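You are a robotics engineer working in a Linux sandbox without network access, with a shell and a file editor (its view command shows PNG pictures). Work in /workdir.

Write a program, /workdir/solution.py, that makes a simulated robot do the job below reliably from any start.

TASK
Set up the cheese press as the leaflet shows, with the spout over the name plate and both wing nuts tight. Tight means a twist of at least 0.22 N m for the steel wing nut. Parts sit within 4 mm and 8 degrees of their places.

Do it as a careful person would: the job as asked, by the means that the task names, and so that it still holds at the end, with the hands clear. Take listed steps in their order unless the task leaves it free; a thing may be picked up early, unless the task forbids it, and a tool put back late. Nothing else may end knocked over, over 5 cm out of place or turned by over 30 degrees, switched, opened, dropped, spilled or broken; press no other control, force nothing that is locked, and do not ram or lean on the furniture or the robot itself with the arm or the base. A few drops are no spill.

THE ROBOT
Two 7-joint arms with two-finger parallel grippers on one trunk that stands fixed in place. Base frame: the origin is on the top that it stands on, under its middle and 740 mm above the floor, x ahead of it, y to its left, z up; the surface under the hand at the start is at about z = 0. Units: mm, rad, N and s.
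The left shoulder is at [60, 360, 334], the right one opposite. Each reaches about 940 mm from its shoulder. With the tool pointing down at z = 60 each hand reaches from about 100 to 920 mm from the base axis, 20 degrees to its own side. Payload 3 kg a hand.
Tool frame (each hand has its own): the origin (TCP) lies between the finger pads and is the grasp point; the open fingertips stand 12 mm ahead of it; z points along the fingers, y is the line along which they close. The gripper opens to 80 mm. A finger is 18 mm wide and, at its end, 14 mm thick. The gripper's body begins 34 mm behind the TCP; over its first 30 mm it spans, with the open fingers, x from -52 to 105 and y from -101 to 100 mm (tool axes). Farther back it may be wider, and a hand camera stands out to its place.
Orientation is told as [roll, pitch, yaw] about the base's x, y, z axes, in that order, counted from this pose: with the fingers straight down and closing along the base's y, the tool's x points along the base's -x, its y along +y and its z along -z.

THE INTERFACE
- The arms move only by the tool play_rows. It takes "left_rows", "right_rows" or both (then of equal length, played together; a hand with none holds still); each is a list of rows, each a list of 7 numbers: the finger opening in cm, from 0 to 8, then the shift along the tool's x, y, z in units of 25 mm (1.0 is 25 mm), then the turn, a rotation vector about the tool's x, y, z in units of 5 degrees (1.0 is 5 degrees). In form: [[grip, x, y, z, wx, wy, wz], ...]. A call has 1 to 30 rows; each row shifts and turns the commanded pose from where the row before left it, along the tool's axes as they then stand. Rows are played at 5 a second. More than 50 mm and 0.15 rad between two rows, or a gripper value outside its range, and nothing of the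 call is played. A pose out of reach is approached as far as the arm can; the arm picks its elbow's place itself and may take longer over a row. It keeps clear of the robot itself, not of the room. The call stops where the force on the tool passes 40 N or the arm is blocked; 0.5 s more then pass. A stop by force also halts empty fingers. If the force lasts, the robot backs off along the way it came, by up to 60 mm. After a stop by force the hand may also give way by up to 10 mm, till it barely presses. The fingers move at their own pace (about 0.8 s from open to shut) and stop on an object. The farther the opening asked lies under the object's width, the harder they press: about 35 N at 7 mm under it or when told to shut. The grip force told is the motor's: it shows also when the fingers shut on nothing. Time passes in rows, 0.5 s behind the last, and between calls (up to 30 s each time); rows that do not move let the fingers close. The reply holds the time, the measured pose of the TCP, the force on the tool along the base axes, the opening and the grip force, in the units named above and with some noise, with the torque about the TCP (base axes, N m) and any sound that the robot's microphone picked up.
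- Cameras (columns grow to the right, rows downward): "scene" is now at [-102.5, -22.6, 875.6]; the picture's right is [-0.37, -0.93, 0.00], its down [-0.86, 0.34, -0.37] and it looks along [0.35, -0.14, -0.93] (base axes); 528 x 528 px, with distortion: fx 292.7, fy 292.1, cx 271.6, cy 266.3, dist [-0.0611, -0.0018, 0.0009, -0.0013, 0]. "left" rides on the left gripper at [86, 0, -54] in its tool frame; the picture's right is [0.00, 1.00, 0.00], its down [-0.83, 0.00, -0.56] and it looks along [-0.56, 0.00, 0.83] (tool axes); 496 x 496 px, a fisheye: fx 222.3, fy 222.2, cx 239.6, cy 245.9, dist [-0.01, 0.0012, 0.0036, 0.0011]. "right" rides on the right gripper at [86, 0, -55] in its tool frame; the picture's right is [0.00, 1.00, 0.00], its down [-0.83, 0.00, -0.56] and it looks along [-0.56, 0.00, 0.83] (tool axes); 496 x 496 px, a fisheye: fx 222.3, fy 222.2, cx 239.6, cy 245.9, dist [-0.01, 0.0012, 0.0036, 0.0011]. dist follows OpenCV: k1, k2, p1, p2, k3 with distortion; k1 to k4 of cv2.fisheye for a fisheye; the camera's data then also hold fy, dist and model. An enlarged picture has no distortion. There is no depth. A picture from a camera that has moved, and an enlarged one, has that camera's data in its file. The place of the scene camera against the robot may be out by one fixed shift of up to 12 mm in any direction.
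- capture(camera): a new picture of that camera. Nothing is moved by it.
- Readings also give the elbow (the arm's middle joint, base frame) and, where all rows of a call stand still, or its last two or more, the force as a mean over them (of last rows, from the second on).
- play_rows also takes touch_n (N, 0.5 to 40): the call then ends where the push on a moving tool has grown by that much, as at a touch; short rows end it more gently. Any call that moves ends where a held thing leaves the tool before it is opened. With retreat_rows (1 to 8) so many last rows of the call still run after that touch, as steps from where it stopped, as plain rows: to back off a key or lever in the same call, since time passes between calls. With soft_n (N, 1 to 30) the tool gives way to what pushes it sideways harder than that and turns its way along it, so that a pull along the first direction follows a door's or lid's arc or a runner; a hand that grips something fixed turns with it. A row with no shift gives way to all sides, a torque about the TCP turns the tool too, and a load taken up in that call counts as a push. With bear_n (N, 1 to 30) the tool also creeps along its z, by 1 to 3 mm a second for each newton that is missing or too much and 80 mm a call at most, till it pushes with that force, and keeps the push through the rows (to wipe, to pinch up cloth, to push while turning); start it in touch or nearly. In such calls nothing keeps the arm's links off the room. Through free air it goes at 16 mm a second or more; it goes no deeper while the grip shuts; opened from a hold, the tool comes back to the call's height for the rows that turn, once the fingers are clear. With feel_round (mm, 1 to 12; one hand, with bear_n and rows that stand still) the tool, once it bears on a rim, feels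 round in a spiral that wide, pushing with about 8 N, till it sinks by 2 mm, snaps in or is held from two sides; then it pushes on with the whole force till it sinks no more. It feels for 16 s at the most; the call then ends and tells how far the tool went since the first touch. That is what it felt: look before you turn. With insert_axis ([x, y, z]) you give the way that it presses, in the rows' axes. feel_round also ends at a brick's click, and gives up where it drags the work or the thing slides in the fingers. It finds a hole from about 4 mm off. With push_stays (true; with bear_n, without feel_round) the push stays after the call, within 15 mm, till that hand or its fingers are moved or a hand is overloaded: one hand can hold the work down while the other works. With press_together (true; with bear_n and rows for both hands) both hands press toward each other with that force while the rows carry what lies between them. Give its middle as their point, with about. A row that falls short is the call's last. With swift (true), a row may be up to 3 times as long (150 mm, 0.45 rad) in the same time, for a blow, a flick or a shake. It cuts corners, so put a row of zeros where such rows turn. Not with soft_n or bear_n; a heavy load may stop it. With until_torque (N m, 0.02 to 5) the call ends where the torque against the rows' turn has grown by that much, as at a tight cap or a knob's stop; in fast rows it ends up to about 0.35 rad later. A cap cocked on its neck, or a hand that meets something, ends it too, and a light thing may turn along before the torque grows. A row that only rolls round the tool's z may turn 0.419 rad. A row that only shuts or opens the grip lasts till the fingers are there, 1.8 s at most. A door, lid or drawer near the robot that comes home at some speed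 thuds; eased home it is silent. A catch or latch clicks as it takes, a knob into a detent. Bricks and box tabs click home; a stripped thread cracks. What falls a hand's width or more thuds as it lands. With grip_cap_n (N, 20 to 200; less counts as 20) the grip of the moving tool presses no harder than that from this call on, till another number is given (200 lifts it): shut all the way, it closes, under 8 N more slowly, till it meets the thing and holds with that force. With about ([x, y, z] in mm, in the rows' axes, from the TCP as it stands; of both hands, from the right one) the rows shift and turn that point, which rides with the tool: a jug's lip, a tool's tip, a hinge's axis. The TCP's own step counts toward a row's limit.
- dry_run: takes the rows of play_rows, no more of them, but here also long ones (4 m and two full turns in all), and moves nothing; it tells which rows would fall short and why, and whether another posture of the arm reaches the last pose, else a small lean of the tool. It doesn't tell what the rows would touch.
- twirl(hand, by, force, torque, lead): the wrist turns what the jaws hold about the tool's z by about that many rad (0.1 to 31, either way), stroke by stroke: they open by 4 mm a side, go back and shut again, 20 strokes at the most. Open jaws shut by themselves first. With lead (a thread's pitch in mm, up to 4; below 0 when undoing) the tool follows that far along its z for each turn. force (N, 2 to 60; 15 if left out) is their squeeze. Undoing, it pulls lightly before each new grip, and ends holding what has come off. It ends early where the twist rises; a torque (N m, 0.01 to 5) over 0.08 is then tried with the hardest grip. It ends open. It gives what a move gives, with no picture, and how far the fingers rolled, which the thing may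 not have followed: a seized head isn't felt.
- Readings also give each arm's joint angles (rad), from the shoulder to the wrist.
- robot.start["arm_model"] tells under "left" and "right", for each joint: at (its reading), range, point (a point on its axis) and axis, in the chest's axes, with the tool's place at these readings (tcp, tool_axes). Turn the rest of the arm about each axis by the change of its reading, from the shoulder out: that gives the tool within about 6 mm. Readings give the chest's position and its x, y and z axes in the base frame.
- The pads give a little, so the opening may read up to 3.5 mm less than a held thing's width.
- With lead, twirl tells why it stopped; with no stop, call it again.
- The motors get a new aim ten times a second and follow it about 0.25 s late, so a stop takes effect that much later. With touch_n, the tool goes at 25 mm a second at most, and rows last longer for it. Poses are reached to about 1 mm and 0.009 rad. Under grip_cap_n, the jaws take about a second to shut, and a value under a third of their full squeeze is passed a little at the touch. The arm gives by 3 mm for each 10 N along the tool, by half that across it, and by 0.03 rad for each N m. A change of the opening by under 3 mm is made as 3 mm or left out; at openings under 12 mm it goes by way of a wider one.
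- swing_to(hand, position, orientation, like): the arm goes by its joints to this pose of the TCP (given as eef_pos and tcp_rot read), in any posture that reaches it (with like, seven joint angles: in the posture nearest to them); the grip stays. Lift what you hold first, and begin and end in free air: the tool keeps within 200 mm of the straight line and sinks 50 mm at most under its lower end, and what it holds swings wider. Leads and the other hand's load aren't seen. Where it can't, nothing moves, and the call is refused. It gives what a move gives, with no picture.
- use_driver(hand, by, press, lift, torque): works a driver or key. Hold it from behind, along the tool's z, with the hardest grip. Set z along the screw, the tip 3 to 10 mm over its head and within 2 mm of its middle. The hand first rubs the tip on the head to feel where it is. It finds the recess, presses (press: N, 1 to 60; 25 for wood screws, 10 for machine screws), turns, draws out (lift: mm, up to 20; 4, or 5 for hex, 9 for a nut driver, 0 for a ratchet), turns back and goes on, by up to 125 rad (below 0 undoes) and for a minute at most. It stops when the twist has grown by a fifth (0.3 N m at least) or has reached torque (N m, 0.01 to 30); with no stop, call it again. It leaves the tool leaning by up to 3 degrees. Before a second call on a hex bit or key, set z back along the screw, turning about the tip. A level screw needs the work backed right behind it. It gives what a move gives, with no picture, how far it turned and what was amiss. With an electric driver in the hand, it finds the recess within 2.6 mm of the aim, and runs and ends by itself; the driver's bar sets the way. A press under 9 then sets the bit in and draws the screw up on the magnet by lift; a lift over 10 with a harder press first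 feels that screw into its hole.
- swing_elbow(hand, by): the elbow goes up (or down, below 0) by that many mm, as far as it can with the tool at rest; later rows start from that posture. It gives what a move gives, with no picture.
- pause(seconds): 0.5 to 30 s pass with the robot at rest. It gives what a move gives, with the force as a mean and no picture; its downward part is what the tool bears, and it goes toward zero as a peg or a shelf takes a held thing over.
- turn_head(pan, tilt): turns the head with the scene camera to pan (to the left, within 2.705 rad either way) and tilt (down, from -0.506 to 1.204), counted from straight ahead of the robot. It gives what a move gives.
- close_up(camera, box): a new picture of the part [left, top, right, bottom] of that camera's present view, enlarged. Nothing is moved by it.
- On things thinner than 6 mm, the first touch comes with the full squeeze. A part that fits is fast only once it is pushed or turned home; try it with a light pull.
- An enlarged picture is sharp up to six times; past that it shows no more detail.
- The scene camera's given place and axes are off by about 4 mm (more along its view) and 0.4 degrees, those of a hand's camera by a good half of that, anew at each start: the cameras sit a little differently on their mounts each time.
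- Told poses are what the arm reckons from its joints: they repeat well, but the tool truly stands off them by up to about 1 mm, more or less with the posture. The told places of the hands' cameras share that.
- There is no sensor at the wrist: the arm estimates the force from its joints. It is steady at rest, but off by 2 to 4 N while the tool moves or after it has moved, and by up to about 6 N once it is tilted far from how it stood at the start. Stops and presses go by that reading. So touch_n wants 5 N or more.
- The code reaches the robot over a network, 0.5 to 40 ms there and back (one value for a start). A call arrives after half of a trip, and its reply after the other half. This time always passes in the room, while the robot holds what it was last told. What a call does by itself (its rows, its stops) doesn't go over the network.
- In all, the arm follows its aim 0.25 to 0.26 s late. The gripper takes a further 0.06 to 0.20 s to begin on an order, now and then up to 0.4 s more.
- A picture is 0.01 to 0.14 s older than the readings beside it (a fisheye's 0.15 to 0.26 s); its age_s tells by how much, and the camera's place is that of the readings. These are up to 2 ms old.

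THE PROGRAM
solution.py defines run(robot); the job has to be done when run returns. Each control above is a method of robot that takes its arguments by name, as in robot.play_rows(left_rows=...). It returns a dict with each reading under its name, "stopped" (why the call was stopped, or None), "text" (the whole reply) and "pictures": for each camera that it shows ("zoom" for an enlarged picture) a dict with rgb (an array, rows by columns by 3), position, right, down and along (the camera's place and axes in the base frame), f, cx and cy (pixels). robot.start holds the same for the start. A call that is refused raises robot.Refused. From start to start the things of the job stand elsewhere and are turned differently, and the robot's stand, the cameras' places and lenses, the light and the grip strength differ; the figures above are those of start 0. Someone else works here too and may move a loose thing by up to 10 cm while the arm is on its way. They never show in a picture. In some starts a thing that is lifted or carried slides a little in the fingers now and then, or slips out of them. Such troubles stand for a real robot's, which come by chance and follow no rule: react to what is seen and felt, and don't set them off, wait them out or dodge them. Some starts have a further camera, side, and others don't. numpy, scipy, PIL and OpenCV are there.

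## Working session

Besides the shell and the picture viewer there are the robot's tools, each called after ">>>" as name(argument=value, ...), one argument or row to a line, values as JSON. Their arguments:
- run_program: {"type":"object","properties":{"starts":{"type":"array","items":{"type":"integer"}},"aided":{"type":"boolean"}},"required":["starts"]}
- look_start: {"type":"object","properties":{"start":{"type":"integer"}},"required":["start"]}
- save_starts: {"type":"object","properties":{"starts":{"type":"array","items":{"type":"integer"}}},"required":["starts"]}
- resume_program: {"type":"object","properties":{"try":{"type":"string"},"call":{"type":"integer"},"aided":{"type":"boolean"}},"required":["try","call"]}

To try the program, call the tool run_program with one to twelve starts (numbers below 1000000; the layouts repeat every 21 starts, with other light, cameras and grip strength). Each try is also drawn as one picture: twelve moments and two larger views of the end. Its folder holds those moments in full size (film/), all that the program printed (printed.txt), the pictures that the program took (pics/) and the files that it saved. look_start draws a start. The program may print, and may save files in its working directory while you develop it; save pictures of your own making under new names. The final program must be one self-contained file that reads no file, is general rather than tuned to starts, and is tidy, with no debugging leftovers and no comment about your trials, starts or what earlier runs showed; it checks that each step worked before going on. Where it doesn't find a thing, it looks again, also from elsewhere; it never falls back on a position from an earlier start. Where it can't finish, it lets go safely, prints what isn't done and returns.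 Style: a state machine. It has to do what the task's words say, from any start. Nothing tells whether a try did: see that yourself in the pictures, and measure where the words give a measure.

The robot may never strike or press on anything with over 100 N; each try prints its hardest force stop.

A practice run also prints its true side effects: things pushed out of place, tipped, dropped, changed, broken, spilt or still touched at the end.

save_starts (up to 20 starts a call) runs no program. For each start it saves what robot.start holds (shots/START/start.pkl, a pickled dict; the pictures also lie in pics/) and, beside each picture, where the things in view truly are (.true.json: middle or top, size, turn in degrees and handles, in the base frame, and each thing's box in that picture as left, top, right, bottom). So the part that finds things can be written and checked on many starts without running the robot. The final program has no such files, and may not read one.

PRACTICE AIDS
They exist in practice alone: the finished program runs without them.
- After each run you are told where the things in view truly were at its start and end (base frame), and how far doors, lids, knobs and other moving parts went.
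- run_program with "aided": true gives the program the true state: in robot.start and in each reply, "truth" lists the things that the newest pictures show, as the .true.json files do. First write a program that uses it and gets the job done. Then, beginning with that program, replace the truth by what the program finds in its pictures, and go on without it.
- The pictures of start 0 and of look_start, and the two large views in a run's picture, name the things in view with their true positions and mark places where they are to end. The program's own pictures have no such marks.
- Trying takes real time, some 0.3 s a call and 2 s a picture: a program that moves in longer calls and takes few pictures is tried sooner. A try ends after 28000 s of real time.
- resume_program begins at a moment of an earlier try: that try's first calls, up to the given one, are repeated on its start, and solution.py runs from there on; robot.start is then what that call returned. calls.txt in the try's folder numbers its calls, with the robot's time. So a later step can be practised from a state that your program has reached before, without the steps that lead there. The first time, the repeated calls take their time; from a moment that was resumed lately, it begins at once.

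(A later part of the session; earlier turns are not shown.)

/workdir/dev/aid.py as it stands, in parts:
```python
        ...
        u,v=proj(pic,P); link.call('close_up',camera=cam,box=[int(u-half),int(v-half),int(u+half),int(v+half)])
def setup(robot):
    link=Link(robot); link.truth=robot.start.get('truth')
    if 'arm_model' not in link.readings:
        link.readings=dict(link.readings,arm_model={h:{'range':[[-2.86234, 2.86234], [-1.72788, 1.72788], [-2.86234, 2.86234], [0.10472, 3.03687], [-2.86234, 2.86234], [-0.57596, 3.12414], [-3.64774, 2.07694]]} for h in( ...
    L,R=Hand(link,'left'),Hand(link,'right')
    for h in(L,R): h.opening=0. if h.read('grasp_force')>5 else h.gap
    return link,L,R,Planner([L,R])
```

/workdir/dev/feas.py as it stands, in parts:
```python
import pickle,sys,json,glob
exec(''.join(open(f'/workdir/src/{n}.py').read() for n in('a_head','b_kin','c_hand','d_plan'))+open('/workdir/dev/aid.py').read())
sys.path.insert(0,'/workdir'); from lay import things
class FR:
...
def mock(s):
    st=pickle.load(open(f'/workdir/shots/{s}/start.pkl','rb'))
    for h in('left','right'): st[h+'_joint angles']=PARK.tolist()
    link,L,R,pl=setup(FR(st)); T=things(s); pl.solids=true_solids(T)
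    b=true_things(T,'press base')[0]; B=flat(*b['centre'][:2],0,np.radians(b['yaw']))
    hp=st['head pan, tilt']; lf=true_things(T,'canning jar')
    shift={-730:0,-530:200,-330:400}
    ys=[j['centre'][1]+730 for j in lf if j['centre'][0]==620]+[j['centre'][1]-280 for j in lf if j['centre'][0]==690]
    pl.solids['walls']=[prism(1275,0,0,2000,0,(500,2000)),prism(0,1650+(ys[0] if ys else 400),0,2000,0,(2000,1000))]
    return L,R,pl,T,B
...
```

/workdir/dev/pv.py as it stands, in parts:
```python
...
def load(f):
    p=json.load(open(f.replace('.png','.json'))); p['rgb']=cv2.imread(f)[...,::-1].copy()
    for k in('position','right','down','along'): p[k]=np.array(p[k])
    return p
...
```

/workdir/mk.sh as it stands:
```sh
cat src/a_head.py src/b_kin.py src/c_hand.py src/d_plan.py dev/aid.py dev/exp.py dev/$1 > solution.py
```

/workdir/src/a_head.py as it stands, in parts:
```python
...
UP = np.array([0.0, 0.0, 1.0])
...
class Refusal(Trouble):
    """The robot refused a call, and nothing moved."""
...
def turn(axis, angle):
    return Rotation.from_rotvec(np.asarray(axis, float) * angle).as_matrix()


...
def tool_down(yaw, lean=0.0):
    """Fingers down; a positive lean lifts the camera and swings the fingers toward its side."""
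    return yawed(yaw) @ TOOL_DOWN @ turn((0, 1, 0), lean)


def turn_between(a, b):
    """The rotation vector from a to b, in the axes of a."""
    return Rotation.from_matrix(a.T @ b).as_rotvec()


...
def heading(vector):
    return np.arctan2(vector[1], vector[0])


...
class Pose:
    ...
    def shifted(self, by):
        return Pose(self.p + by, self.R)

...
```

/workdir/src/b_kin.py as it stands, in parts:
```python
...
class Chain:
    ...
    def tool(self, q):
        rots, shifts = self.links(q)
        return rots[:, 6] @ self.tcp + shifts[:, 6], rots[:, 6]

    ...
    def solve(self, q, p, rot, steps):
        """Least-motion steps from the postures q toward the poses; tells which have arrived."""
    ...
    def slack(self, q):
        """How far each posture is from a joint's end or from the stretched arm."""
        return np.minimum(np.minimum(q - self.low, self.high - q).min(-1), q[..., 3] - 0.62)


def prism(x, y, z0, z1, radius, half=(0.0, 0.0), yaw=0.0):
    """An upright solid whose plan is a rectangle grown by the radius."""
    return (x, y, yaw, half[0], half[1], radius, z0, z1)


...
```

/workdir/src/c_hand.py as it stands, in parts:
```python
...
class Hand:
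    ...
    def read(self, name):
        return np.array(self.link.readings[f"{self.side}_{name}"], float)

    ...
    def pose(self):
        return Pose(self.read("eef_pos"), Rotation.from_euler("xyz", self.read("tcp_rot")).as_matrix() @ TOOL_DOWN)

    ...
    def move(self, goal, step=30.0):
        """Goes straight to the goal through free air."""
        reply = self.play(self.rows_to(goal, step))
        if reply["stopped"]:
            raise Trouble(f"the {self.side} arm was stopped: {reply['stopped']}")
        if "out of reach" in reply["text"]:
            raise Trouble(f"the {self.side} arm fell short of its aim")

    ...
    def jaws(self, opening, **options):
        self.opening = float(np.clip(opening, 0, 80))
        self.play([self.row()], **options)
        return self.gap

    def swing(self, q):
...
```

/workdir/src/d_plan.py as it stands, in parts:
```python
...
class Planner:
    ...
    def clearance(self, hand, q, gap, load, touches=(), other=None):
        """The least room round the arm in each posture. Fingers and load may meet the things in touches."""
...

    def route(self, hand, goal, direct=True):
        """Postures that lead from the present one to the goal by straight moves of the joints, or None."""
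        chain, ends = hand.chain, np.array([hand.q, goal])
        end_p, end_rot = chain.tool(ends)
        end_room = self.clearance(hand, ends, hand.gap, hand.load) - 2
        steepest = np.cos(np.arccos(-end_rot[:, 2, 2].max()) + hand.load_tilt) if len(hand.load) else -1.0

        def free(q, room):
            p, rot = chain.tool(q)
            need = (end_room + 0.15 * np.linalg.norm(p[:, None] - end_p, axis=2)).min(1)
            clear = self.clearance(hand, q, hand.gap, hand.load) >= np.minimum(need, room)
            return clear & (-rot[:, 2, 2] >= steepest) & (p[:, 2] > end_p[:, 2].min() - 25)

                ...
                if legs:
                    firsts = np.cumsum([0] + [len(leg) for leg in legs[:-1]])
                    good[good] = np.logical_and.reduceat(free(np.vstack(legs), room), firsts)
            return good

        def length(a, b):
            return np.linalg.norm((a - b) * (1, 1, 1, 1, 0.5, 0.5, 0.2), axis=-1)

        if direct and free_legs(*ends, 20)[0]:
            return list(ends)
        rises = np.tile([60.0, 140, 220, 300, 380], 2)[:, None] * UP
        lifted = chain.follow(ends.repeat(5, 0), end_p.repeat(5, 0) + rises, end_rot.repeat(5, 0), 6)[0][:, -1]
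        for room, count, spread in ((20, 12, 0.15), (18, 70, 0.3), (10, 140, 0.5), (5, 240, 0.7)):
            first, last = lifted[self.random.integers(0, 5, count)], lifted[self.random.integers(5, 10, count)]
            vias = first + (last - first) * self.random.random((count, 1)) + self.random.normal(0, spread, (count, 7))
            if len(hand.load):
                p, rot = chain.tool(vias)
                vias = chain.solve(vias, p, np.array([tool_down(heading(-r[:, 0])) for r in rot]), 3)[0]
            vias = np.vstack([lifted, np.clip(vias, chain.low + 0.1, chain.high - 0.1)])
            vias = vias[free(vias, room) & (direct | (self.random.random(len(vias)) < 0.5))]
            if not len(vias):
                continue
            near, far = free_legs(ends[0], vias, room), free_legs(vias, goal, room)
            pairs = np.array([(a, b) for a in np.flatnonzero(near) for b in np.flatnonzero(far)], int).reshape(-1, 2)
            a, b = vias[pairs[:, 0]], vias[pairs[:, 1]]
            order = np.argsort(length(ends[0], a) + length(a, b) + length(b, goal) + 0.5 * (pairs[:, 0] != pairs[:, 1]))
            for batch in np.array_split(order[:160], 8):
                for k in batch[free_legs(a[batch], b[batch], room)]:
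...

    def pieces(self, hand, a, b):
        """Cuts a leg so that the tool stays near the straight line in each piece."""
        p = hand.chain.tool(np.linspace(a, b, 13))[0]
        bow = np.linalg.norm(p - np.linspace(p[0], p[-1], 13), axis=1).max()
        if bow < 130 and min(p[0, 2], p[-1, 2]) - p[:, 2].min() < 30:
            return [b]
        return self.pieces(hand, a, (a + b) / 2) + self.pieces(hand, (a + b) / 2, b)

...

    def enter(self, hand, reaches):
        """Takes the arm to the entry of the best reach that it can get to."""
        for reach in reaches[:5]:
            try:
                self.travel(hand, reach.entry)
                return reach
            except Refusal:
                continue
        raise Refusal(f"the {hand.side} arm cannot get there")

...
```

```bash
cd /workdir; cat > dev/an1.py <<'E'
import pickle,sys,glob
exec(open('/workdir/dev/feas.py').read().split("if __name__")[0])
L,R,pl,T,B=mock(0)
log,pl.solids,load=pickle.load(open(glob.glob(sys.argv[1]+'/**/swings.pkl',recursive=True)[0],'rb'))
rows=[]
for q0,g,ok,q1,c in log:
    path=np.linspace(q0,g,41); p,rot=R.chain.tool(path)
    d=p[-1]-p[0]; t=np.clip((p-p[0])@d/(d@d),0,1); bow=np.linalg.norm(p-p[0]-t[:,None]*d,axis=1).max()
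    sink=min(p[0,2],p[-1,2])-p[:,2].min(); tilt=np.arccos(-rot[:,2,2])
    rows.append((np.abs(g-q0).max(),'%d bow%4.0f sink%4.0f tilt %.2f %.2f %.2f c%4.0f'%(ok,bow,sink,tilt[0],tilt.max(),tilt[-1],c),g-q0,np.abs(q1-g).max() if ok else -1))
for r in sorted(rows,key=lambda r:r[0])[:int(sys.argv[2])]: print(r[1],r[2],'%.2f'%r[3])
E
python dev/an1.py runs/012_start0 40
```

```text
0 bow  82 sink   4 tilt 0.01 0.31 0.29 c  27 [ 0.56 -0.21  0.71  0.23  1.46  0.42  1.02] -1.00
0 bow 157 sink   0 tilt 0.01 0.70 0.35 c  44 [ 0.79 -1.18  0.49  0.11  1.73  1.53  0.94] -1.00
0 bow  60 sink   4 tilt 0.01 0.53 0.50 c  16 [-0.34 -0.75  0.95  0.32  1.65  0.87 -1.88] -1.00
0 bow 181 sink   1 tilt 0.01 0.78 0.45 c  16 [-0.48 -1.49  0.76  0.24  1.75  1.89 -1.77] -1.00
0 bow 209 sink   1 tilt 0.29 0.66 0.35 c  34 [ 0.1   0.21  1.07 -0.78  1.96  1.67 -1.51] -1.00
0 bow  98 sink   3 tilt 0.01 0.56 0.43 c  16 [ 0.02 -0.64  1.    0.12  1.95  1.03 -1.98] -1.00
0 bow 184 sink   1 tilt 0.01 0.66 0.06 c  36 [ 0.17 -1.57  0.52  0.36  1.92  2.   -0.39] -1.00
0 bow 163 sink   0 tilt 0.29 0.53 0.19 c  16 [ 0.82 -0.17  0.62 -0.25  2.01  1.12  0.23] -1.00
0 bow 151 sink   0 tilt 0.01 0.39 0.35 c  29 [ 0.89 -0.42  0.57  0.29  2.02  1.18 -0.39] -1.00
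0 bow 276 sink   1 tilt 0.01 0.59 0.34 c  12 [ 1.68 -1.12  0.28  0.21  2.04  1.85  0.49] -1.00
1 bow  14 sink   7 tilt 0.01 0.29 0.29 c  16 [-0.8  -0.18  0.66  0.11  0.37  0.08 -2.09] 0.07
0 bow 209 sink   0 tilt 0.29 0.70 0.40 c  16 [ 0.61 -0.78  0.79 -0.12  2.11  1.96  1.38] -1.00
0 bow 198 sink   0 tilt 0.01 0.70 0.17 c  52 [ 0.85 -0.76  0.29 -0.19  2.18  1.74 -0.02] -1.00
0 bow 248 sink   0 tilt 0.01 0.68 0.09 c  17 [ 1.18 -1.03  0.48 -0.06  2.19  1.69 -1.03] -1.00
0 bow 218 sink   0 tilt 0.01 0.81 0.37 c  16 [-0.4  -1.93  0.96  0.37  2.06  2.1  -2.23] -1.00
0 bow 245 sink   0 tilt 0.29 0.62 0.17 c  16 [ 1.32 -0.74  0.71 -0.05  2.23  1.69  1.54] -1.00
0 bow 164 sink   1 tilt 0.01 0.62 0.23 c  53 [ 0.15 -0.79  0.51 -0.01  2.28  1.71  0.19] -1.00
0 bow 165 sink   5 tilt 0.01 0.51 0.29 c  17 [ 0.16 -0.89  1.2   0.33  2.28  1.45 -1.05] -1.00
0 bow 123 sink   1 tilt 0.01 0.50 0.10 c  32 [ 0.87 -0.52  0.08  0.05  2.28  1.03 -0.52] -1.00
0 bow 302 sink   1 tilt 0.01 0.54 0.16 c  19 [ 1.68 -0.94  0.59  0.18  2.31  1.37 -0.92] -1.00
0 bow 401 sink   2 tilt 0.01 0.64 0.16 c  15 [ 2.07 -1.27  1.05  0.26  2.35  1.87 -0.95] -1.00
0 bow 164 sink   6 tilt 0.01 0.62 0.26 c  18 [-0.51 -0.32  1.62 -0.29  2.35  1.38  1.71] -1.00
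0 bow 226 sink   6 tilt 0.01 0.57 0.47 c  44 [ 0.78 -0.58  0.83  0.08  2.35  1.71 -0.18] -1.00
0 bow  34 sink   3 tilt 0.01 0.31 0.25 c  10 [ 0.29 -0.39  0.26  0.36  1.41  0.5  -2.36] -1.00
0 bow 274 sink   0 tilt 0.29 0.64 0.18 c  26 [ 1.58 -1.06  0.96  0.21  2.36  1.57  0.34] -1.00
0 bow 167 sink   6 tilt 0.01 0.57 0.46 c  31 [-0.69 -0.97  1.22  0.31  2.36  1.81 -0.54] -1.00
0 bow 176 sink   3 tilt 0.01 0.79 0.39 c  18 [ 0.12  0.03  0.8  -0.61  2.37  1.55 -1.  ] -1.00
0 bow 151 sink  48 tilt 0.01 0.50 0.12 c  16 [-1.43  0.23  2.42 -0.48  2.    1.48 -0.54] -1.00
0 bow 260 sink   0 tilt 0.01 0.70 0.44 c  17 [ 0.59 -1.9   0.67  0.3   2.44  2.1  -1.03] -1.00
0 bow 263 sink   2 tilt 0.01 0.64 0.05 c  12 [ 0.92 -0.58  0.85 -0.18  2.45  1.48  1.01] -1.00
0 bow 295 sink   1 tilt 0.01 0.68 0.34 c  16 [ 1.09 -1.37  0.73  0.12  2.41  2.23 -2.47] -1.00
0 bow 204 sink   2 tilt 0.01 0.63 0.26 c  19 [-0.3  -1.48  0.98  0.35  2.48  2.14  0.28] -1.00
0 bow 132 sink   3 tilt 0.01 0.48 0.16 c  16 [-0.36 -0.85  0.77  0.27  2.48  1.4  -2.12] -1.00
0 bow 294 sink   0 tilt 0.01 0.97 0.42 c  16 [ 1.49  0.04 -0.11 -0.69  2.54  1.81 -1.12] -1.00
0 bow 231 sink   0 tilt 0.01 0.65 0.49 c  18 [ 0.17 -1.75  0.66  0.3   2.55  2.1   1.72] -1.00
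0 bow 107 sink   0 tilt 0.01 0.49 0.12 c  16 [ 0.88 -0.81 -0.09  0.22  1.6   1.08 -2.55] -1.00
0 bow  64 sink   6 tilt 0.01 0.53 0.46 c  11 [-2.18 -0.61  2.56  0.26  1.52  0.24  1.45] -1.00
0 bow 256 sink   1 tilt 0.01 0.73 0.08 c  16 [-0.06 -1.75  1.24  0.32  2.56  2.22 -1.31] -1.00
0 bow 248 sink   1 tilt 0.01 0.65 0.28 c  16 [ 0.5  -0.97  0.81 -0.02  2.57  1.91 -2.34] -1.00
0 bow 328 sink   3 tilt 0.01 0.69 0.44 c  13 [ 0.44 -0.82  1.93 -0.05  2.58  1.38 -1.87] -1.00
```

```bash
cd /workdir; cat > dev/e4.py <<'E'
def run(robot):
    link,L,R,pl=setup(robot)
    q0=R.q; print(q0)
    def tr(dq,tag):
        g=q0+np.array(dq); P=R.chain.pose(g)
        try:
            R.swing(g); print('OK ',tag,dq,P.p,R.q-g)
            try: R.swing(q0)
            except Refusal: print('  back refused'); R.move(R.chain.pose(q0)); print(R.q-q0)
        except Refusal: print('REF',tag,dq,P.p)
    D=[[0,0,0,0,.5,0,0],[0,0,0,0,.7,0,0],[0,0,0,0,1,0,0],[0,0,0,0,1.5,0,0],[0,0,0,0,0,.7,0],[0,0,0,0,0,1.2,0],[.8,0,0,0,0,0,0],[0,0,.8,0,0,0,0],[0,0,0,-.8,0,0,0],[0,-.8,0,0,0,0,0],[.31,-.23,.38,.02,.78,.43,.03],[.52,-.38,.63,.04,1.3,.72,.04]]
    for d in D: tr(d,'load')
    P=R.pose; R.move(P.shifted(UP*-91)); R.jaws(50); R.move(P)
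    for d in D: tr(d,'free')
E
sh mk.sh e4.py
```

```text
(no output)
```

>>> resume_program(
  try="010_start0",
  call=63,
)

```text
start 0: the program ran to its end; ended at 168 s after 49 calls; force stops 0; side effects: none; picture: runs/013_start0/film.png
truly, at the start (base frame, mm): press base middle [311.0, -94.0, 110.0], turned -93.0 degrees; drip tray middle [141.0, 159.0, 10.0], turned -54.0 degrees; curd hoop middle [522.0, -27.0, 38.0], turned 119.0 degrees; follower disc middle [173.0, -608.0, 18.0], turned -178.0 degrees; pusher block middle [327.0, 158.0, 26.0], turned -165.0 degrees; press beam middle [407.0, -448.0, 11.0], turned 57.0 degrees; press spring middle [288.0, -387.0, 16.0], turned 48.0 degrees; press spring middle [215.0, -255.0, 16.0], turned 158.0 degrees; steel wing nut middle [142.0, -194.0, 9.0], turned -22.0 degrees; steel wing nut middle [261.0, -504.0, 9.0], turned 119.0 degrees; cheese press leaflet middle [653.0, -365.0, 133.0], turned -91.0 degrees; canning jar middle [690.0, 280.0, 84.0], turned -76.0 degrees; canning jar middle [620.0, -730.0, 63.0], turned -104.0 degrees; canning jar middle [680.0, 400.0, 63.0], turned -90.0 degrees
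truly, at the end (base frame, mm): press base middle [311.0, -94.0, 110.0], turned -93.0 degrees; drip tray middle [298.0, -93.0, 42.0], turned -94.0 degrees; curd hoop middle [311.0, -95.0, 74.0], turned 86.0 degrees; follower disc middle [121.0, -624.0, 18.0], turned 172.0 degrees; pusher block middle [327.0, 158.0, 26.0], turned -165.0 degrees; press beam middle [407.0, -448.0, 11.0], turned 57.0 degrees; press spring middle [288.0, -387.0, 16.0], turned 48.0 degrees; press spring middle [215.0, -255.0, 16.0], turned 158.0 degrees; steel wing nut middle [142.0, -194.0, 9.0], turned -22.0 degrees; steel wing nut middle [261.0, -504.0, 9.0], turned 119.0 degrees
-0.077, 1.213, 1.133] F[-2.3, 2.0, 2.1] T[0.0, 0.12, 0.27] g49.8/0   qerr 0.02
OK  free [0, 0, 0, 0, 0, 1.2, 0] [  34.06 -857.26  174.63] [-0.02 -0.01  0.02  0.    0.    0.01 -0.01]
  #37 swing r t142.3 p[120.3, -624.6, 122.2] r[-0.003, 0.011, 1.189] F[-1.7, -0.6, 0.5] T[0.09, -0.21, 0.13] g49.8/0   qerr 0.04
  #38 swing r t144.3 p[291.7, -500.4, 122.4] r[0.0, 0.007, 1.986] F[-2.7, -0.4, 2.0] T[0.04, -0.38, -0.06] g49.8/0   qerr 0.02
OK  free [0.8, 0, 0, 0, 0, 0, 0] [ 291.76 -500.66  122.22] [ 0.    0.01 -0.01  0.    0.01 -0.01 -0.02]
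  #39 swing r t146.3 p[120.1, -623.7, 122.3] r[-0.002, 0.009, 1.189] F[-2.1, 0.6, 2.3] T[-0.03, -0.12, 0.03] g49.8/0   qerr 0.01
  #40 swing r t148.3 p[283.5, -464.2, 93.5] r[-0.052, -0.168, 1.967] F[-0.4, -0.3, 2.0] T[0.05, 0.19, 0.11] g49.8/0   qerr 0.03
OK  free [0, 0, 0.8, 0, 0, 0, 0] [ 283.2  -463.62   93.6 ] [ 0.02  0.   -0.03  0.    0.02  0.   -0.02]
  #41 swing r t150.3 p[120.7, -624.2, 122.5] r[-0.003, 0.007, 1.183] F[-2.0, 1.0, 1.2] T[0.11, -0.32, 0.01] g49.8/0   qerr 0.01
  #42 swing r t152.3 p[210.0, -931.9, 384.6] r[-0.356, 0.718, 1.245] F[-1.5, 1.7, 1.5] T[-0.03, 0.02, 0.17] g49.8/0   qerr 0.02
OK  free [0, 0, 0, -0.8, 0, 0, 0] [ 209.46 -931.98  384.2 ] [ 0.    0.   -0.01  0.    0.02 -0.   -0.02]
  #43 swing r t154.3 p[120.1, -623.6, 121.6] r[0.0, 0.01, 1.189] F[-1.7, -0.1, 1.8] T[0.15, -0.17, 0.11] g49.8/0   qerr 0.03
  #44 swing r t156.3 p[230.3, -653.0, 276.7] r[-0.796, -0.084, 1.222] F[-1.0, -0.9, 1.0] T[0.04, 0.06, 0.33] g49.8/0   qerr 0.07
OK  free [0, -0.8, 0, 0, 0, 0, 0] [ 230.61 -653.18  276.66] [-0.02  0.03  0.    0.01  0.06 -0.02 -0.07]
  #45 swing r t158.2 p[120.6, -624.8, 122.3] r[-0.005, 0.007, 1.185] F[-0.2, 1.6, 3.1] T[0.01, 0.16, 0.01] g49.8/0   qerr 0.02
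  #46 swing r t160.1 p[413.2, -589.0, 158.0] r[-0.471, 0.075, 1.005] F[-2.2, -1.2, 1.4] T[0.17, -0.19, 0.13] g49.8/0   qerr 0.05
OK  free [0.31, -0.23, 0.38, 0.02, 0.78, 0.43, 0.03] [ 412.87 -589.27  158.26] [-0.03 -0.    0.03  0.01  0.04  0.   -0.05]
  #47 swing r t161.9 p[120.0, -624.0, 121.8] r[-0.002, 0.007, 1.185] F[0.9, 0.3, 1.5] T[0.05, 0.35, -0.05] g49.8/0   qerr 0.04
  #48 swing r t164.3 p[510.6, -468.6, 210.0] r[-0.557, -0.038, 0.86] F[-1.1, -0.7, 1.1] T[0.2, 0.05, 0.26] g49.8/0   qerr 0.01
OK  free [0.52, -0.38, 0.63, 0.04, 1.3, 0.72, 0.04] [ 510.59 -468.29  210.23] [ 0.01 -0.   -0.01  0.   -0.01  0.    0.  ]
  #49 swing r t167.5 p[121.4, -623.9, 122.5] r[0.0, 0.012, 1.188] F[-2.1, -0.2, 3.5] T[0.07, -0.07, 0.11] g49.8/0   qerr 0.02
```

```bash
cd /workdir; grep -v '^  #' $(ls -d runs/* | tail -1)/printed.txt | cut -c1-200
```

```text
[-0.26  0.24 -1.23  2.62 -2.64 -0.48  0.03]
OK  load [0, 0, 0, 0, 0.5, 0, 0] [ 192.21 -670.87  132.3 ] [ 0.01  0.   -0.01  0.   -0.   -0.    0.01]
OK  load [0, 0, 0, 0, 0.7, 0, 0] [ 213.06 -697.05  141.57] [-0. -0.  0.  0. -0.  0.  0.]
OK  load [0, 0, 0, 0, 1, 0, 0] [ 233.24 -741.26  160.02] [-0.02 -0.01  0.02 -0.01 -0.02  0.01  0.02]
OK  load [0, 0, 0, 0, 1.5, 0, 0] [ 233.62 -818.19  198.6 ] [-0.03 -0.02  0.03  0.    0.01  0.02 -0.02]
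OK  load [0, 0, 0, 0, 0, 0.7, 0] [  66.94 -768.74  115.72] [-0.02 -0.02  0.02  0.01  0.02  0.02 -0.04]
OK  load [0, 0, 0, 0, 0, 1.2, 0] [  34.06 -857.26  174.63] [-0.01 -0.01  0.    0.    0.    0.   -0.01]
OK  load [0.8, 0, 0, 0, 0, 0, 0] [ 291.76 -500.66  122.22] [ 0.01  0.   -0.01  0.    0.01  0.   -0.01]
OK  load [0, 0, 0.8, 0, 0, 0, 0] [ 283.2  -463.62   93.6 ] [ 0.01  0.   -0.02  0.    0.02  0.   -0.01]
OK  load [0, 0, 0, -0.8, 0, 0, 0] [ 209.46 -931.98  384.2 ] [ 0.02  0.01 -0.03  0.    0.04 -0.01 -0.03]
OK  load [0, -0.8, 0, 0, 0, 0, 0] [ 230.61 -653.18  276.66] [-0.03  0.03  0.01  0.01  0.06 -0.01 -0.07]
REF load [0.31, -0.23, 0.38, 0.02, 0.78, 0.43, 0.03] [ 412.87 -589.27  158.26]
REF load [0.52, -0.38, 0.63, 0.04, 1.3, 0.72, 0.04] [ 510.59 -468.29  210.23]
OK  free [0, 0, 0, 0, 0.5, 0, 0] [ 192.21 -670.87  132.3 ] [ 0.01  0.01 -0.01  0.    0.   -0.01  0.  ]
OK  free [0, 0, 0, 0, 0.7, 0, 0] [ 213.06 -697.05  141.57] [-0.01  0.    0.02 -0.01 -0.01 -0.    0.01]
OK  free [0, 0, 0, 0, 1, 0, 0] [ 233.24 -741.26  160.02] [-0.02 -0.01  0.02 -0.   -0.01  0.    0.01]
OK  free [0, 0, 0, 0, 1.5, 0, 0] [ 233.62 -818.19  198.6 ] [-0.03 -0.02  0.04  0.    0.01  0.02 -0.02]
OK  free [0, 0, 0, 0, 0, 0.7, 0] [  66.94 -768.74  115.72] [-0.04 -0.03  0.03  0.01  0.04  0.02 -0.07]
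OK  free [0, 0, 0, 0, 0, 1.2, 0] [  34.06 -857.26  174.63] [-0.02 -0.01  0.02  0.    0.    0.01 -0.01]
OK  free [0.8, 0, 0, 0, 0, 0, 0] [ 291.76 -500.66  122.22] [ 0.    0.01 -0.01  0.    0.01 -0.01 -0.02]
OK  free [0, 0, 0.8, 0, 0, 0, 0] [ 283.2  -463.62   93.6 ] [ 0.02  0.   -0.03  0.    0.02  0.   -0.02]
OK  free [0, 0, 0, -0.8, 0, 0, 0] [ 209.46 -931.98  384.2 ] [ 0.    0.   -0.01  0.    0.02 -0.   -0.02]
OK  free [0, -0.8, 0, 0, 0, 0, 0] [ 230.61 -653.18  276.66] [-0.02  0.03  0.    0.01  0.06 -0.02 -0.07]
OK  free [0.31, -0.23, 0.38, 0.02, 0.78, 0.43, 0.03] [ 412.87 -589.27  158.26] [-0.03 -0.    0.03  0.01  0.04  0.   -0.05]
OK  free [0.52, -0.38, 0.63, 0.04, 1.3, 0.72, 0.04] [ 510.59 -468.29  210.23] [ 0.01 -0.   -0.01  0.   -0.01  0.    0.  ]
```

```bash
cd /workdir; cat > dev/an2.py <<'E'
import pickle,sys,glob
exec(open('/workdir/dev/feas.py').read().split("if __name__")[0])
L,R,pl,T,B=mock(0)
log,pl.solids,load=pickle.load(open(glob.glob('runs/012_start0/**/swings.pkl',recursive=True)[0],'rb'))
def f(q0,g):
    path=np.linspace(q0,g,41); p,rot=R.chain.tool(path); w=turn_between(rot[0],rot[-1])
    S=np.array([rot[0]@turn(w,t) for t in np.linspace(0,1,41)])
    dev=np.array([np.linalg.norm(turn_between(a,b)) for a,b in zip(S,rot)]).max()
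    dz=np.arccos(np.clip((S[:,:,2]*rot[:,:,2]).sum(1),-1,1)).max()
    du=np.arccos(np.clip((S[:,2,:]*rot[:,2,:]).sum(1),-1,1)).max()
    tilt=np.arccos(-rot[:,2,2]); up=np.arccos(np.clip(rot[:,2,:]@rot[0,2,:],-1,1))
    return 'dev %.3f dz %.3f dup %.3f tiltmax %.2f ends %.2f %.2f upchg %.2f %.2f'%(dev,dz,du,tilt.max(),tilt[0],tilt[-1],up.max(),up[-1])
q0=log[0][0]; goal=np.array([0.2666, -0.1427, -0.6011, 2.6582, -1.3351, 0.2390, 0.0705])
for k,ok in((1,0),(.8,0),(.6,0),(.45,1)): print(ok,f(q0,q0+(goal-q0)*k))
q1=np.array([-0.04,0.07,-0.92,2.62,-2.13,-0.16,0.14])
for k,ok in((1,0),(.8,0),(.6,1)): print(ok,f(q1,q1+(goal-q1)*k))
for s in sorted((f(a,g),ok) for a,g,ok,_,c in log)[:12]: print(s)
print([f(a,g) for a,g,ok,_,c in log if ok])
E
python dev/an2.py; grep -n "swing" runs/010_start0/printed.txt | cut -c1-200
```

```text
0 dev 0.166 dz 0.156 dup 0.162 tiltmax 0.56 ends 0.01 0.56 upchg 0.56 0.56
0 dev 0.109 dz 0.099 dup 0.104 tiltmax 0.54 ends 0.01 0.54 upchg 0.54 0.54
0 dev 0.062 dz 0.054 dup 0.058 tiltmax 0.48 ends 0.01 0.48 upchg 0.48 0.48
1 dev 0.035 dz 0.030 dup 0.032 tiltmax 0.40 ends 0.01 0.40 upchg 0.39 0.39
0 dev 0.058 dz 0.058 dup 0.058 tiltmax 0.56 ends 0.40 0.56 upchg 0.22 0.22
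0 dev 0.038 dz 0.037 dup 0.037 tiltmax 0.56 ends 0.40 0.56 upchg 0.20 0.20
1 dev 0.021 dz 0.021 dup 0.021 tiltmax 0.55 ends 0.40 0.55 upchg 0.18 0.18
('dev 0.107 dz 0.106 dup 0.106 tiltmax 0.29 ends 0.01 0.29 upchg 0.28 0.28', True)
('dev 0.153 dz 0.150 dup 0.153 tiltmax 0.31 ends 0.01 0.29 upchg 0.32 0.30', False)
('dev 0.165 dz 0.165 dup 0.163 tiltmax 0.31 ends 0.01 0.25 upchg 0.30 0.25', False)
('dev 0.214 dz 0.210 dup 0.214 tiltmax 0.53 ends 0.01 0.46 upchg 0.53 0.47', False)
('dev 0.285 dz 0.285 dup 0.279 tiltmax 0.53 ends 0.01 0.50 upchg 0.52 0.49', False)
('dev 0.324 dz 0.324 dup 0.319 tiltmax 0.53 ends 0.29 0.19 upchg 0.27 0.10', False)
('dev 0.326 dz 0.326 dup 0.323 tiltmax 0.56 ends 0.01 0.43 upchg 0.55 0.42', False)
('dev 0.338 dz 0.335 dup 0.338 tiltmax 0.39 ends 0.01 0.35 upchg 0.38 0.34', False)
('dev 0.357 dz 0.356 dup 0.356 tiltmax 0.37 ends 0.01 0.02 upchg 0.36 0.01', False)
('dev 0.395 dz 0.365 dup 0.364 tiltmax 0.70 ends 0.29 0.40 upchg 0.41 0.11', False)
('dev 0.400 dz 0.400 dup 0.399 tiltmax 0.58 ends 0.01 0.33 upchg 0.57 0.32', False)
('dev 0.401 dz 0.400 dup 0.399 tiltmax 0.39 ends 0.01 0.11 upchg 0.39 0.12', False)
['dev 0.107 dz 0.106 dup 0.106 tiltmax 0.29 ends 0.01 0.29 upchg 0.28 0.28']
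1:  #1 swing l t2.1 p[422.4, 360.5, 700.1] r[0.0, 0.0, -0.001] F[0.7, 0.1, -0.2] T[0.07, 0.12, -0.14] g80.0/0   qerr 0.00
2:  #2 swing r t4.6 p[422.1, -359.7, 700.0] r[-0.002, -0.002, 0.0] F[-1.1, 1.0, 2.9] T[-0.08, -0.19, -0.09] g80.0/0   qerr 0.01
5:  #4 swing r t8.0 p[545.2, -38.6, 405.8] r[-0.174, 0.156, 1.066] F[-1.9, -0.7, 2.5] T[0.18, -0.18, 0.16] g15.6/0   qerr 0.04
6:  #5 swing r t9.7 p[197.8, 213.7, 112.0] r[-0.002, 0.002, 2.372] F[-0.3, -1.6, 1.6] T[0.04, 0.0, -0.01] g15.6/0   qerr 0.02
12:  #14 swing r t17.7 p[313.5, 17.3, 390.0] r[0.003, 0.004, 1.848] F[0.0, 0.6, 0.6] T[0.08, -0.2, 0.17] g2.8/35   qerr 0.04
13:  #15 swing r t18.9 p[375.8, -86.6, 283.8] r[0.002, 0.005, 1.696] F[-2.6, -0.4, 1.0] T[0.11, -0.29, 0.12] g2.8/35   qerr 0.05
25:  #26 swing r t32.4 p[422.1, -360.3, 699.9] r[0.0, 0.0, 0.002] F[-0.6, 0.5, 1.2] T[0.08, -0.2, 0.08] g16.0/0   qerr 0.00
27:  #28 swing l t36.1 p[585.6, 147.1, 452.3] r[0.0, -0.002, -0.405] F[0.0, 1.0, -0.5] T[-0.03, 0.17, 0.09] g15.8/0   qerr 0.05
28:  #29 swing l t37.7 p[489.2, -57.2, 160.1] r[0.0, 0.004, -0.802] F[0.8, -0.6, -0.8] T[0.1, 0.26, -0.06] g15.8/0   qerr 0.02
36:  #40 swing l t47.7 p[267.7, -103.8, 336.2] r[-0.002, 0.002, -1.365] F[0.2, -1.1, -4.2] T[0.21, 0.27, -0.09] g3.8/35   qerr 0.10
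48:  #51 swing l t60.6 p[422.2, 360.4, 700.2] r[-0.002, -0.005, -0.002] F[-0.1, 0.4, -0.2] T[-0.06, -0.03, -0.11] g15.8/0   qerr 0.01
50:  #53 swing r t64.3 p[518.3, -810.0, 465.6] r[-1.078, 0.079, 0.108] F[-2.8, -0.1, 2.8] T[0.05, 0.14, 0.5] g44.8/0   qerr 0.06
51:  #54 swing r t66.7 p[172.6, -608.3, 119.8] r[-0.003, 0.0, 1.341] F[0.0, 1.3, 2.1] T[-0.04, 0.01, 0.05] g44.8/0   qerr 0.04
57:  #63 swing r t73.9 p[120.5, -624.6, 122.3] r[-0.002, 0.011, 1.185] F[-0.8, -0.4, 2.4] T[0.23, 0.24, 0.1] g22.8/36   qerr 0.03
58:  #64 swing_to REFUSED swing_to was refused: it found no way there; nothing moved {'hand': 'right', 'position': [512.3779953204265, -466.8358399176794, 212.6150821942657], 'orientation': [-0.556411
59:  #65 swing_to REFUSED swing_to was refused: it found no way there; nothing moved {'hand': 'right', 'position': [527.9007797149534, -492.9343510109571, 240.1239906599318], 'orientation': [-0.617426
60:  #66 swing_to REFUSED swing_to was refused: it found no way there; nothing moved {'hand': 'right', 'position': [475.8295389399557, -512.9699341662222, 203.33702889756137], 'orientation': [-0.52841
```

```bash
cd /workdir; cat > dev/e5.py <<'E'
import pickle
def run(robot):
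    link,L,R,pl=setup(robot)
    pl.solids={'walls':[prism(1275,0,0,2000,0,(500,2000))]}; rg=np.random.default_rng(1); log=[]
    load=np.array([[0,0,15,45.]])
    R.move(R.pose.shifted(np.array([150,0,330.])))
    while len(log)<130:
        g=R.q+rg.normal(0,rg.uniform(.1,.6),7)
        P=R.chain.pose(g)
        if rg.random()<.5:
            g,ok=R.chain.solve(g[None],P.p[None],tool_down(heading(-P.R[:,0]))[None],10); g=g[0]; P=R.chain.pose(g)
        if R.chain.slack(g)<.1 or not(420<P.p[2]<620 and P.p[0]<550 and -750<P.p[1]<-50) or -P.R[2,2]<.75: continue
        path=np.linspace(R.q,g,40)
        c=pl.clearance(R,path,R.gap,load).min()
        if c<30: continue
        q0=R.q
        try: R.swing(g); ok=True
        except Refusal: ok=False
        log.append((q0,g,ok,R.q,c))
    pickle.dump((log,pl.solids,load),open('swings.pkl','wb'))
    print(sum(l[2] for l in log),len(log))
E
sh mk.sh e5.py
```

```text
(no output)
```

>>> resume_program(
  try="010_start0",
  call=63,
)

```text
start 0: the program crashed; ended at 75 s after 1 calls; force stops 0; side effects: sk follower is still touched; picture: runs/014_start0/film.png
truly, at the start (base frame, mm): press base middle [311.0, -94.0, 110.0], turned -93.0 degrees; drip tray middle [141.0, 159.0, 10.0], turned -54.0 degrees; curd hoop middle [522.0, -27.0, 38.0], turned 119.0 degrees; follower disc middle [173.0, -608.0, 18.0], turned -178.0 degrees; pusher block middle [327.0, 158.0, 26.0], turned -165.0 degrees; press beam middle [407.0, -448.0, 11.0], turned 57.0 degrees; press spring middle [288.0, -387.0, 16.0], turned 48.0 degrees; press spring middle [215.0, -255.0, 16.0], turned 158.0 degrees; steel wing nut middle [142.0, -194.0, 9.0], turned -22.0 degrees; steel wing nut middle [261.0,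 -504.0, 9.0], turned 119.0 degrees; cheese press leaflet middle [653.0, -365.0, 133.0], turned -91.0 degrees; canning jar middle [690.0, 280.0, 84.0], turned -76.0 degrees; canning jar middle [620.0, -730.0, 63.0], turned -104.0 degrees; canning jar middle [680.0, 400.0, 63.0], turned -90.0 degrees
truly, at the end (base frame, mm): press base middle [311.0, -94.0, 110.0], turned -93.0 degrees; drip tray middle [298.0, -93.0, 42.0], turned -94.0 degrees; curd hoop middle [311.0, -95.0, 74.0], turned 86.0 degrees; follower disc middle [139.0, -624.0, 150.0], turned 173.0 degrees; pusher block middle [327.0, 158.0, 26.0], turned -165.0 degrees; press beam middle [407.0, -448.0, 11.0], turned 57.0 degrees; press spring middle [288.0, -387.0, 16.0], turned 48.0 degrees; press spring middle [215.0, -255.0, 16.0], turned 158.0 degrees; steel wing nut middle [142.0, -194.0, 9.0], turned -22.0 degrees; steel wing nut middle [261.0, -504.0, 9.0], turned 119.0 degrees
  #1 play_ r t75.0 p[138.9, -624.6, 162.2] r[-0.005, 0.011, 1.185] F[-1.7, -0.2, 0.3] T[0.03, -0.23, 0.0] g22.8/35  ['right hand out of reach, approached as far as the arm can: row 3 (row 3: joint 5, 6 at its end (1 is at the shoulder); short by 25.0 mm and 0.0 rad)'] 
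Traceback (most recent call last):
  File "solution.py", line 636, in run
    R.move(R.pose.shifted(np.array([150,0,330.])))
    ~~~~~~^^^^^^^^^^^^^^^^^^^^^^^^^^^^^^^^^^^^^^^^
  File "solution.py", line 338, in move
    raise Trouble(f"the {self.side} arm fell short of its aim")
<run_path>.Trouble: the right arm fell short of its aim
```

```bash
cd /workdir; python - <<'E'
p='dev/e5.py'; s=open(p).read()
s=s.replace("    R.move(R.pose.shifted(np.array([150,0,330.])))\n","""    tgt=np.array([0,-.5,0,2.0,0,1.6,0.])
    for j in (1,3,0,5,4,2):
        g=R.q; g[j]=tgt[j]; n=int(abs(g[j]-R.q[j])/.9)+1
        for q in np.linspace(R.q,g,n+1)[1:]: R.swing(q)
    print(R.pose.p)
""")
open(p,'w').write(s)
E
sh mk.sh e5.py
```

```text
(no output)
```

>>> resume_program(
  try="010_start0",
  call=63,
)

```text
start 0: the simulator could not run this start; take another
```

```bash
cd /workdir; ls runs; d=$(ls -d runs/* | tail -1); ls -la $d; tail -15 $d/printed.txt | cut -c1-220; cat dev/e5.py; ps aux | head -20
```

```text
002_start0
003_start0
004_start0
005_start0
006_start0
007_start0
008_start0
009_start0
010_start0
011_start0
012_start0
013_start0
014_start0
015_start0
total 48
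drwxr-xr-x  3 agent agent  4096 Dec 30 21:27 .
drwxr-xr-x 16 agent agent  4096 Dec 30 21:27 ..
drwxr-xr-x  2 agent agent  4096 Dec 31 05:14 .link
-rw-r--r--  1 agent agent  3481 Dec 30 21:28 printed.txt
-rw-r--r--  1 agent agent 32556 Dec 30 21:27 solution.py
  #13 swing r t96.8 p[523.8, -460.5, 430.9] r[0.107, -0.33, 0.042] F[-0.5, -0.4, 2.3] T[-0.07, 0.01, 0.16] g22.8/35   qerr 0.01
  #14 swing r t99.0 p[478.1, -207.7, 472.9] r[0.0, -0.004, 0.496] F[-2.1, 1.6, 0.9] T[-0.16, -0.2, 0.08] g22.8/35   qerr 0.02
  #15 swing r t100.8 p[544.1, -273.4, 500.4] r[-0.016, -0.049, 0.326] F[-1.6, 0.1, 0.6] T[0.14, -0.06, -0.09] g22.8/35   qerr 0.00
  #16 swing r t102.8 p[518.9, -86.6, 527.8] r[0.0, 0.0, 1.023] F[-0.9, 1.7, 2.2] T[-0.01, -0.06, 0.09] g22.8/35   qerr 0.02
  #17 swing r t104.8 p[537.7, -176.0, 465.1] r[-0.309, 0.342, 0.999] F[-1.9, 0.6, 0.6] T[0.01, -0.09, 0.12] g22.8/35   qerr 0.06
  #18 swing r t106.6 p[512.9, -138.2, 581.1] r[-0.412, 0.021, 0.977] F[-0.8, 0.2, 0.4] T[0.21, 0.11, 0.18] g22.8/35   qerr 0.01
  #19 swing r t109.4 p[240.0, -216.6, 508.2] r[-0.002, 0.0, 0.728] F[-1.5, -0.6, 1.9] T[0.34, -0.17, -0.05] g22.8/35   qerr 0.01
  #20 swing r t110.8 p[380.9, -328.6, 466.7] r[0.003, 0.0, 0.346] F[-1.6, 0.3, 0.7] T[-0.16, -0.02, -0.01] g22.8/35   qerr 0.02
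  #21 swing r t111.9 p[357.0, -467.6, 473.9] r[-0.089, -0.117, 0.037] F[-2.4, 0.5, 0.5] T[-0.03, -0.07, 0.1] g22.8/35   qerr 0.00
  #22 swing r t113.2 p[354.6, -582.1, 525.2] r[0.0, 0.002, -0.215] F[0.0, 0.0, 2.6] T[-0.2, 0.13, 0.14] g22.8/35   qerr 0.01
  #23 swing r t115.1 p[237.1, -653.9, 511.7] r[0.004, 0.003, -0.412] F[-0.6, -0.1, 1.8] T[0.14, 0.07, 0.01] g22.8/35   qerr 0.00
  #24 swing r t116.0 p[170.0, -720.2, 567.0] r[0.03, -0.199, -0.737] F[-0.4, -0.2, 0.8] T[-0.03, 0.1, 0.24] g22.8/36   qerr 0.01
  #25 swing r t118.1 p[125.2, -650.3, 616.5] r[0.002, 0.002, -0.414] F[1.9, 0.6, 2.3] T[0.11, 0.36, -0.11] g22.8/35   qerr 0.01
  #26 swing r t122.5 p[-28.5, -424.6, 580.4] r[0.002, 0.0, -0.82] F[-2.4, 0.3, 0.0] T[0.09, -0.18, 0.06] g22.8/35   qerr 1.93
  #27 swing r t124.3 p[-76.0, -515.0, 557.4] r[-0.002, -0.002, -0.305] F[-1.6, 0.3, 2.0] T[-0.01, -0.04, -0.05] g22.8/34   qerr 0.11
import pickle
def run(robot):
    link,L,R,pl=setup(robot)
    pl.solids={'walls':[prism(1275,0,0,2000,0,(500,2000))]}; rg=np.random.default_rng(1); log=[]
    load=np.array([[0,0,15,45.]])
    tgt=np.array([0,-.5,0,2.0,0,1.6,0.])
    for j in (1,3,0,5,4,2):
        g=R.q; g[j]=tgt[j]; n=int(abs(g[j]-R.q[j])/.9)+1
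        for q in np.linspace(R.q,g,n+1)[1:]: R.swing(q)
    print(R.pose.p)
    while len(log)<130:
        g=R.q+rg.normal(0,rg.uniform(.1,.6),7)
        P=R.chain.pose(g)
        if rg.random()<.5:
            g,ok=R.chain.solve(g[None],P.p[None],tool_down(heading(-P.R[:,0]))[None],10); g=g[0]; P=R.chain.pose(g)
        if R.chain.slack(g)<.1 or not(420<P.p[2]<620 and P.p[0]<550 and -750<P.p[1]<-50) or -P.R[2,2]<.75: continue
        path=np.linspace(R.q,g,40)
        c=pl.clearance(R,path,R.gap,load).min()
        if c<30: continue
        q0=R.q
        try: R.swing(g); ok=True
        except Refusal: ok=False
        log.append((q0,g,ok,R.q,c))
    pickle.dump((log,pl.solids,load),open('swings.pkl','wb'))
    print(sum(l[2] for l in log),len(log))
USER       PID %CPU %MEM    VSZ   RSS TTY      STAT START   TIME COMMAND
root         1  0.1  0.3  64792 12844 ?        S<Ll Dec30   1:20 /process_api --firecracker-init --addr 0.0.0.0:2024 --max-ws-buffer-size 32768 --block-local-connections --log-vsock-port 5002 --control-vsock-port 5001 --listen-vsock-port 2024 --tcp-readiness-only --auth-required
root         2  0.0  0.0      0     0 ?        S    Dec30   0:00 [kthreadd]
root         3  0.0  0.0      0     0 ?        S    Dec30   0:00 [pool_workqueue_release]
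root         4  0.0  0.0      0     0 ?        I<   Dec30   0:00 [kworker/R-rcu_gp]
root         5  0.0  0.0      0     0 ?        I<   Dec30   0:00 [kworker/R-sync_wq]
root         6  0.0  0.0      0     0 ?        I<   Dec30   0:00 [kworker/R-kvfree_rcu_reclaim]
root         7  0.0  0.0      0     0 ?        I<   Dec30   0:00 [kworker/R-slub_flushwq]
root         8  0.0  0.0      0     0 ?        I<   Dec30   0:00 [kworker/R-netns]
root        10  0.0  0.0      0     0 ?        I<   Dec30   0:00 [kworker/0:0H-kblockd]
root        13  0.0  0.0      0     0 ?        I<   Dec30   0:00 [kworker/R-mm_percpu_wq]
root        14  0.0  0.0      0     0 ?        S    Dec30   0:00 [ksoftirqd/0]
root        15  0.0  0.0      0     0 ?        I    Dec30   0:23 [rcu_preempt]
root        16  0.0  0.0      0     0 ?        S    Dec30   0:00 [rcu_exp_par_gp_kthread_worker/0]
root        17  0.0  0.0      0     0 ?        S    Dec30   0:00 [rcu_exp_gp_kthread_worker]
root        18  0.0  0.0      0     0 ?        S    Dec30   0:00 [migration/0]
root        19  0.0  0.0      0     0 ?        I<   Dec30   0:00 [kworker/R-vmap_drain]
root        20  0.0  0.0      0     0 ?        I<   Dec30   0:00 [kworker/R-vmap_drain_helpers]
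root        21  0.0  0.0      0     0 ?        S    Dec30   0:00 [cpuhp/0]
root        22  0.0  0.0      0     0 ?        S    Dec30   0:00 [cpuhp/1]
```

```bash
cd /workdir; cut -c1-150 runs/015_start0/printed.txt | head -14; grep -c REFUSED runs/015_start0/printed.txt; python - <<'E'
p='dev/aid.py'; s=open(p).read()
s=s.replace("def setup(robot):\n","""def guard(seconds):
    import threading,os,sys
    def stop():
        print('GUARD: out of real time',flush=True)
        import faulthandler; faulthandler.dump_traceback(file=sys.stdout); sys.stdout.flush(); os._exit(3)
    t=threading.Timer(seconds,stop); t.daemon=True; t.start()
def setup(robot,seconds=600):
    if seconds: guard(seconds)
""")
open(p,'w').write(s)
p='dev/feas.py'; s=open(p).read()
s=s.replace("setup(FR(st))","setup(FR(st),0)"); open(p,'w').write(s)
E
```

```text
  #1 swing r t75.8 p[226.6, -652.4, 262.9] r[-0.738, -0.078, 1.211] F[-0.7, -1.0, 0.1] T[-0.12, -0.07, 0.0] g22.8/35   qerr 0.01
  #2 swing r t77.6 p[139.3, -871.9, 485.4] r[-1.077, 0.36, 0.872] F[-1.4, 0.8, 1.0] T[-0.11, 0.27, 0.31] g22.8/36   qerr 0.07
  #3 swing r t78.9 p[274.6, -831.0, 484.3] r[-1.072, 0.359, 1.15] F[-0.9, -1.1, -0.7] T[-0.09, -0.07, 0.14] g22.8/35   qerr 0.01
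  #4 swing r t80.6 p[218.3, -966.8, 529.9] r[-1.396, 0.598, 0.412] F[-1.7, -0.1, 0.8] T[-0.17, 0.11, 0.35] g22.8/35   qerr 0.02
  #5 swing r t82.2 p[101.0, -1024.9, 609.8] r[-1.85, 0.562, -0.433] F[-0.3, 2.9, -0.3] T[-0.21, 0.19, 0.33] g22.8/35   qerr 0.04
  #6 swing r t83.8 p[-23.7, -977.8, 688.6] r[-2.112, 0.264, -1.135] F[1.8, 2.8, 1.8] T[-0.1, -0.02, 0.3] g22.8/35   qerr 0.06
  #7 swing r t85.8 p[-60.4, -947.5, 527.5] r[-1.276, 0.262, -1.138] F[0.2, 3.4, 2.0] T[-0.16, -0.18, 0.36] g22.8/35   qerr 0.06
  #8 swing r t87.6 p[26.0, -870.6, 404.9] r[-0.435, 0.255, -1.138] F[0.2, 1.8, 1.6] T[-0.16, -0.26, 0.15] g22.8/35   qerr 0.04
  #9 swing r t89.4 p[178.4, -799.8, 402.4] r[0.405, 0.255, -1.138] F[-1.1, -0.7, 2.5] T[-0.01, -0.1, 0.06] g22.8/34   qerr 0.01
  #10 swing r t91.2 p[388.5, -642.5, 490.2] r[0.241, 0.084, -0.607] F[-1.2, 0.5, 1.8] T[0.04, -0.1, 0.04] g22.8/35   qerr 0.00
  #11 swing r t93.7 p[478.6, -384.2, 523.5] r[0.009, 0.014, -0.057] F[-1.0, -0.1, 1.7] T[0.08, -0.09, 0.17] g22.8/35   qerr 0.01
[ 478.6 -384.2  523.5]
  #12 swing r t95.3 p[472.6, -432.4, 500.1] r[-0.003, 0.004, -0.136] F[-0.7, 0.3, 0.7] T[0.03, -0.07, 0.09] g22.8/35   qerr 0.00
  #13 swing r t96.8 p[523.8, -460.5, 430.9] r[0.107, -0.33, 0.042] F[-0.5, -0.4, 2.3] T[-0.07, 0.01, 0.16] g22.8/35   qerr 0.01
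0
```

```bash
cd /workdir; python - <<'E'
p='src/d_plan.py'; s=open(p).read()
s=s.replace("def route(self, hand, goal, direct=True):","def route(self, hand, goal):").replace("if direct and free_legs","if free_legs").replace("vias[free(vias, room) & (direct | (self.random.random(len(vias)) < 0.5))]","vias[free(vias, room)]")
a=s.index("    def pieces"); b=s.index("    def enter")
s=s[:a]+'''    def leg(self, hand, goal, halvings=3):
        """Swings along a checked leg, in halves where it bows or is refused; tells whether the arm kept to it."""
        p = hand.chain.tool(np.linspace(hand.q, goal, 13))[0]
        bow = np.linalg.norm(p - np.linspace(p[0], p[-1], 13), axis=1).max()
        if not halvings or (bow < 130 and min(p[0, 2], p[-1, 2]) - p[:, 2].min() < 30):
            try:
                hand.swing(goal)
                return np.abs(hand.q - goal).max() < 0.35
            except Refusal:
                if not halvings:
                    hand.move(hand.chain.pose(goal))
                    return np.abs(hand.q - goal).max() < 0.35
        return self.leg(hand, (hand.q + goal) / 2, halvings - 1) and self.leg(hand, goal, halvings - 1)

    def travel(self, hand, goal):
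        """Takes the arm to the posture, planning anew where it strays."""
        for _ in range(3):
            way = self.route(hand, goal)
            if way is None:
                break
            if all(self.leg(hand, b) for a, b in zip(way, way[1:]) if np.abs(a - b).max() > 0.01):
                return
        raise Refusal(f"no free way for the {hand.side} arm")

'''+s[b:]
open(p,'w').write(s)
E
sh mk.sh e3.py; python -c "import solution"
```

```text
(no output)
```

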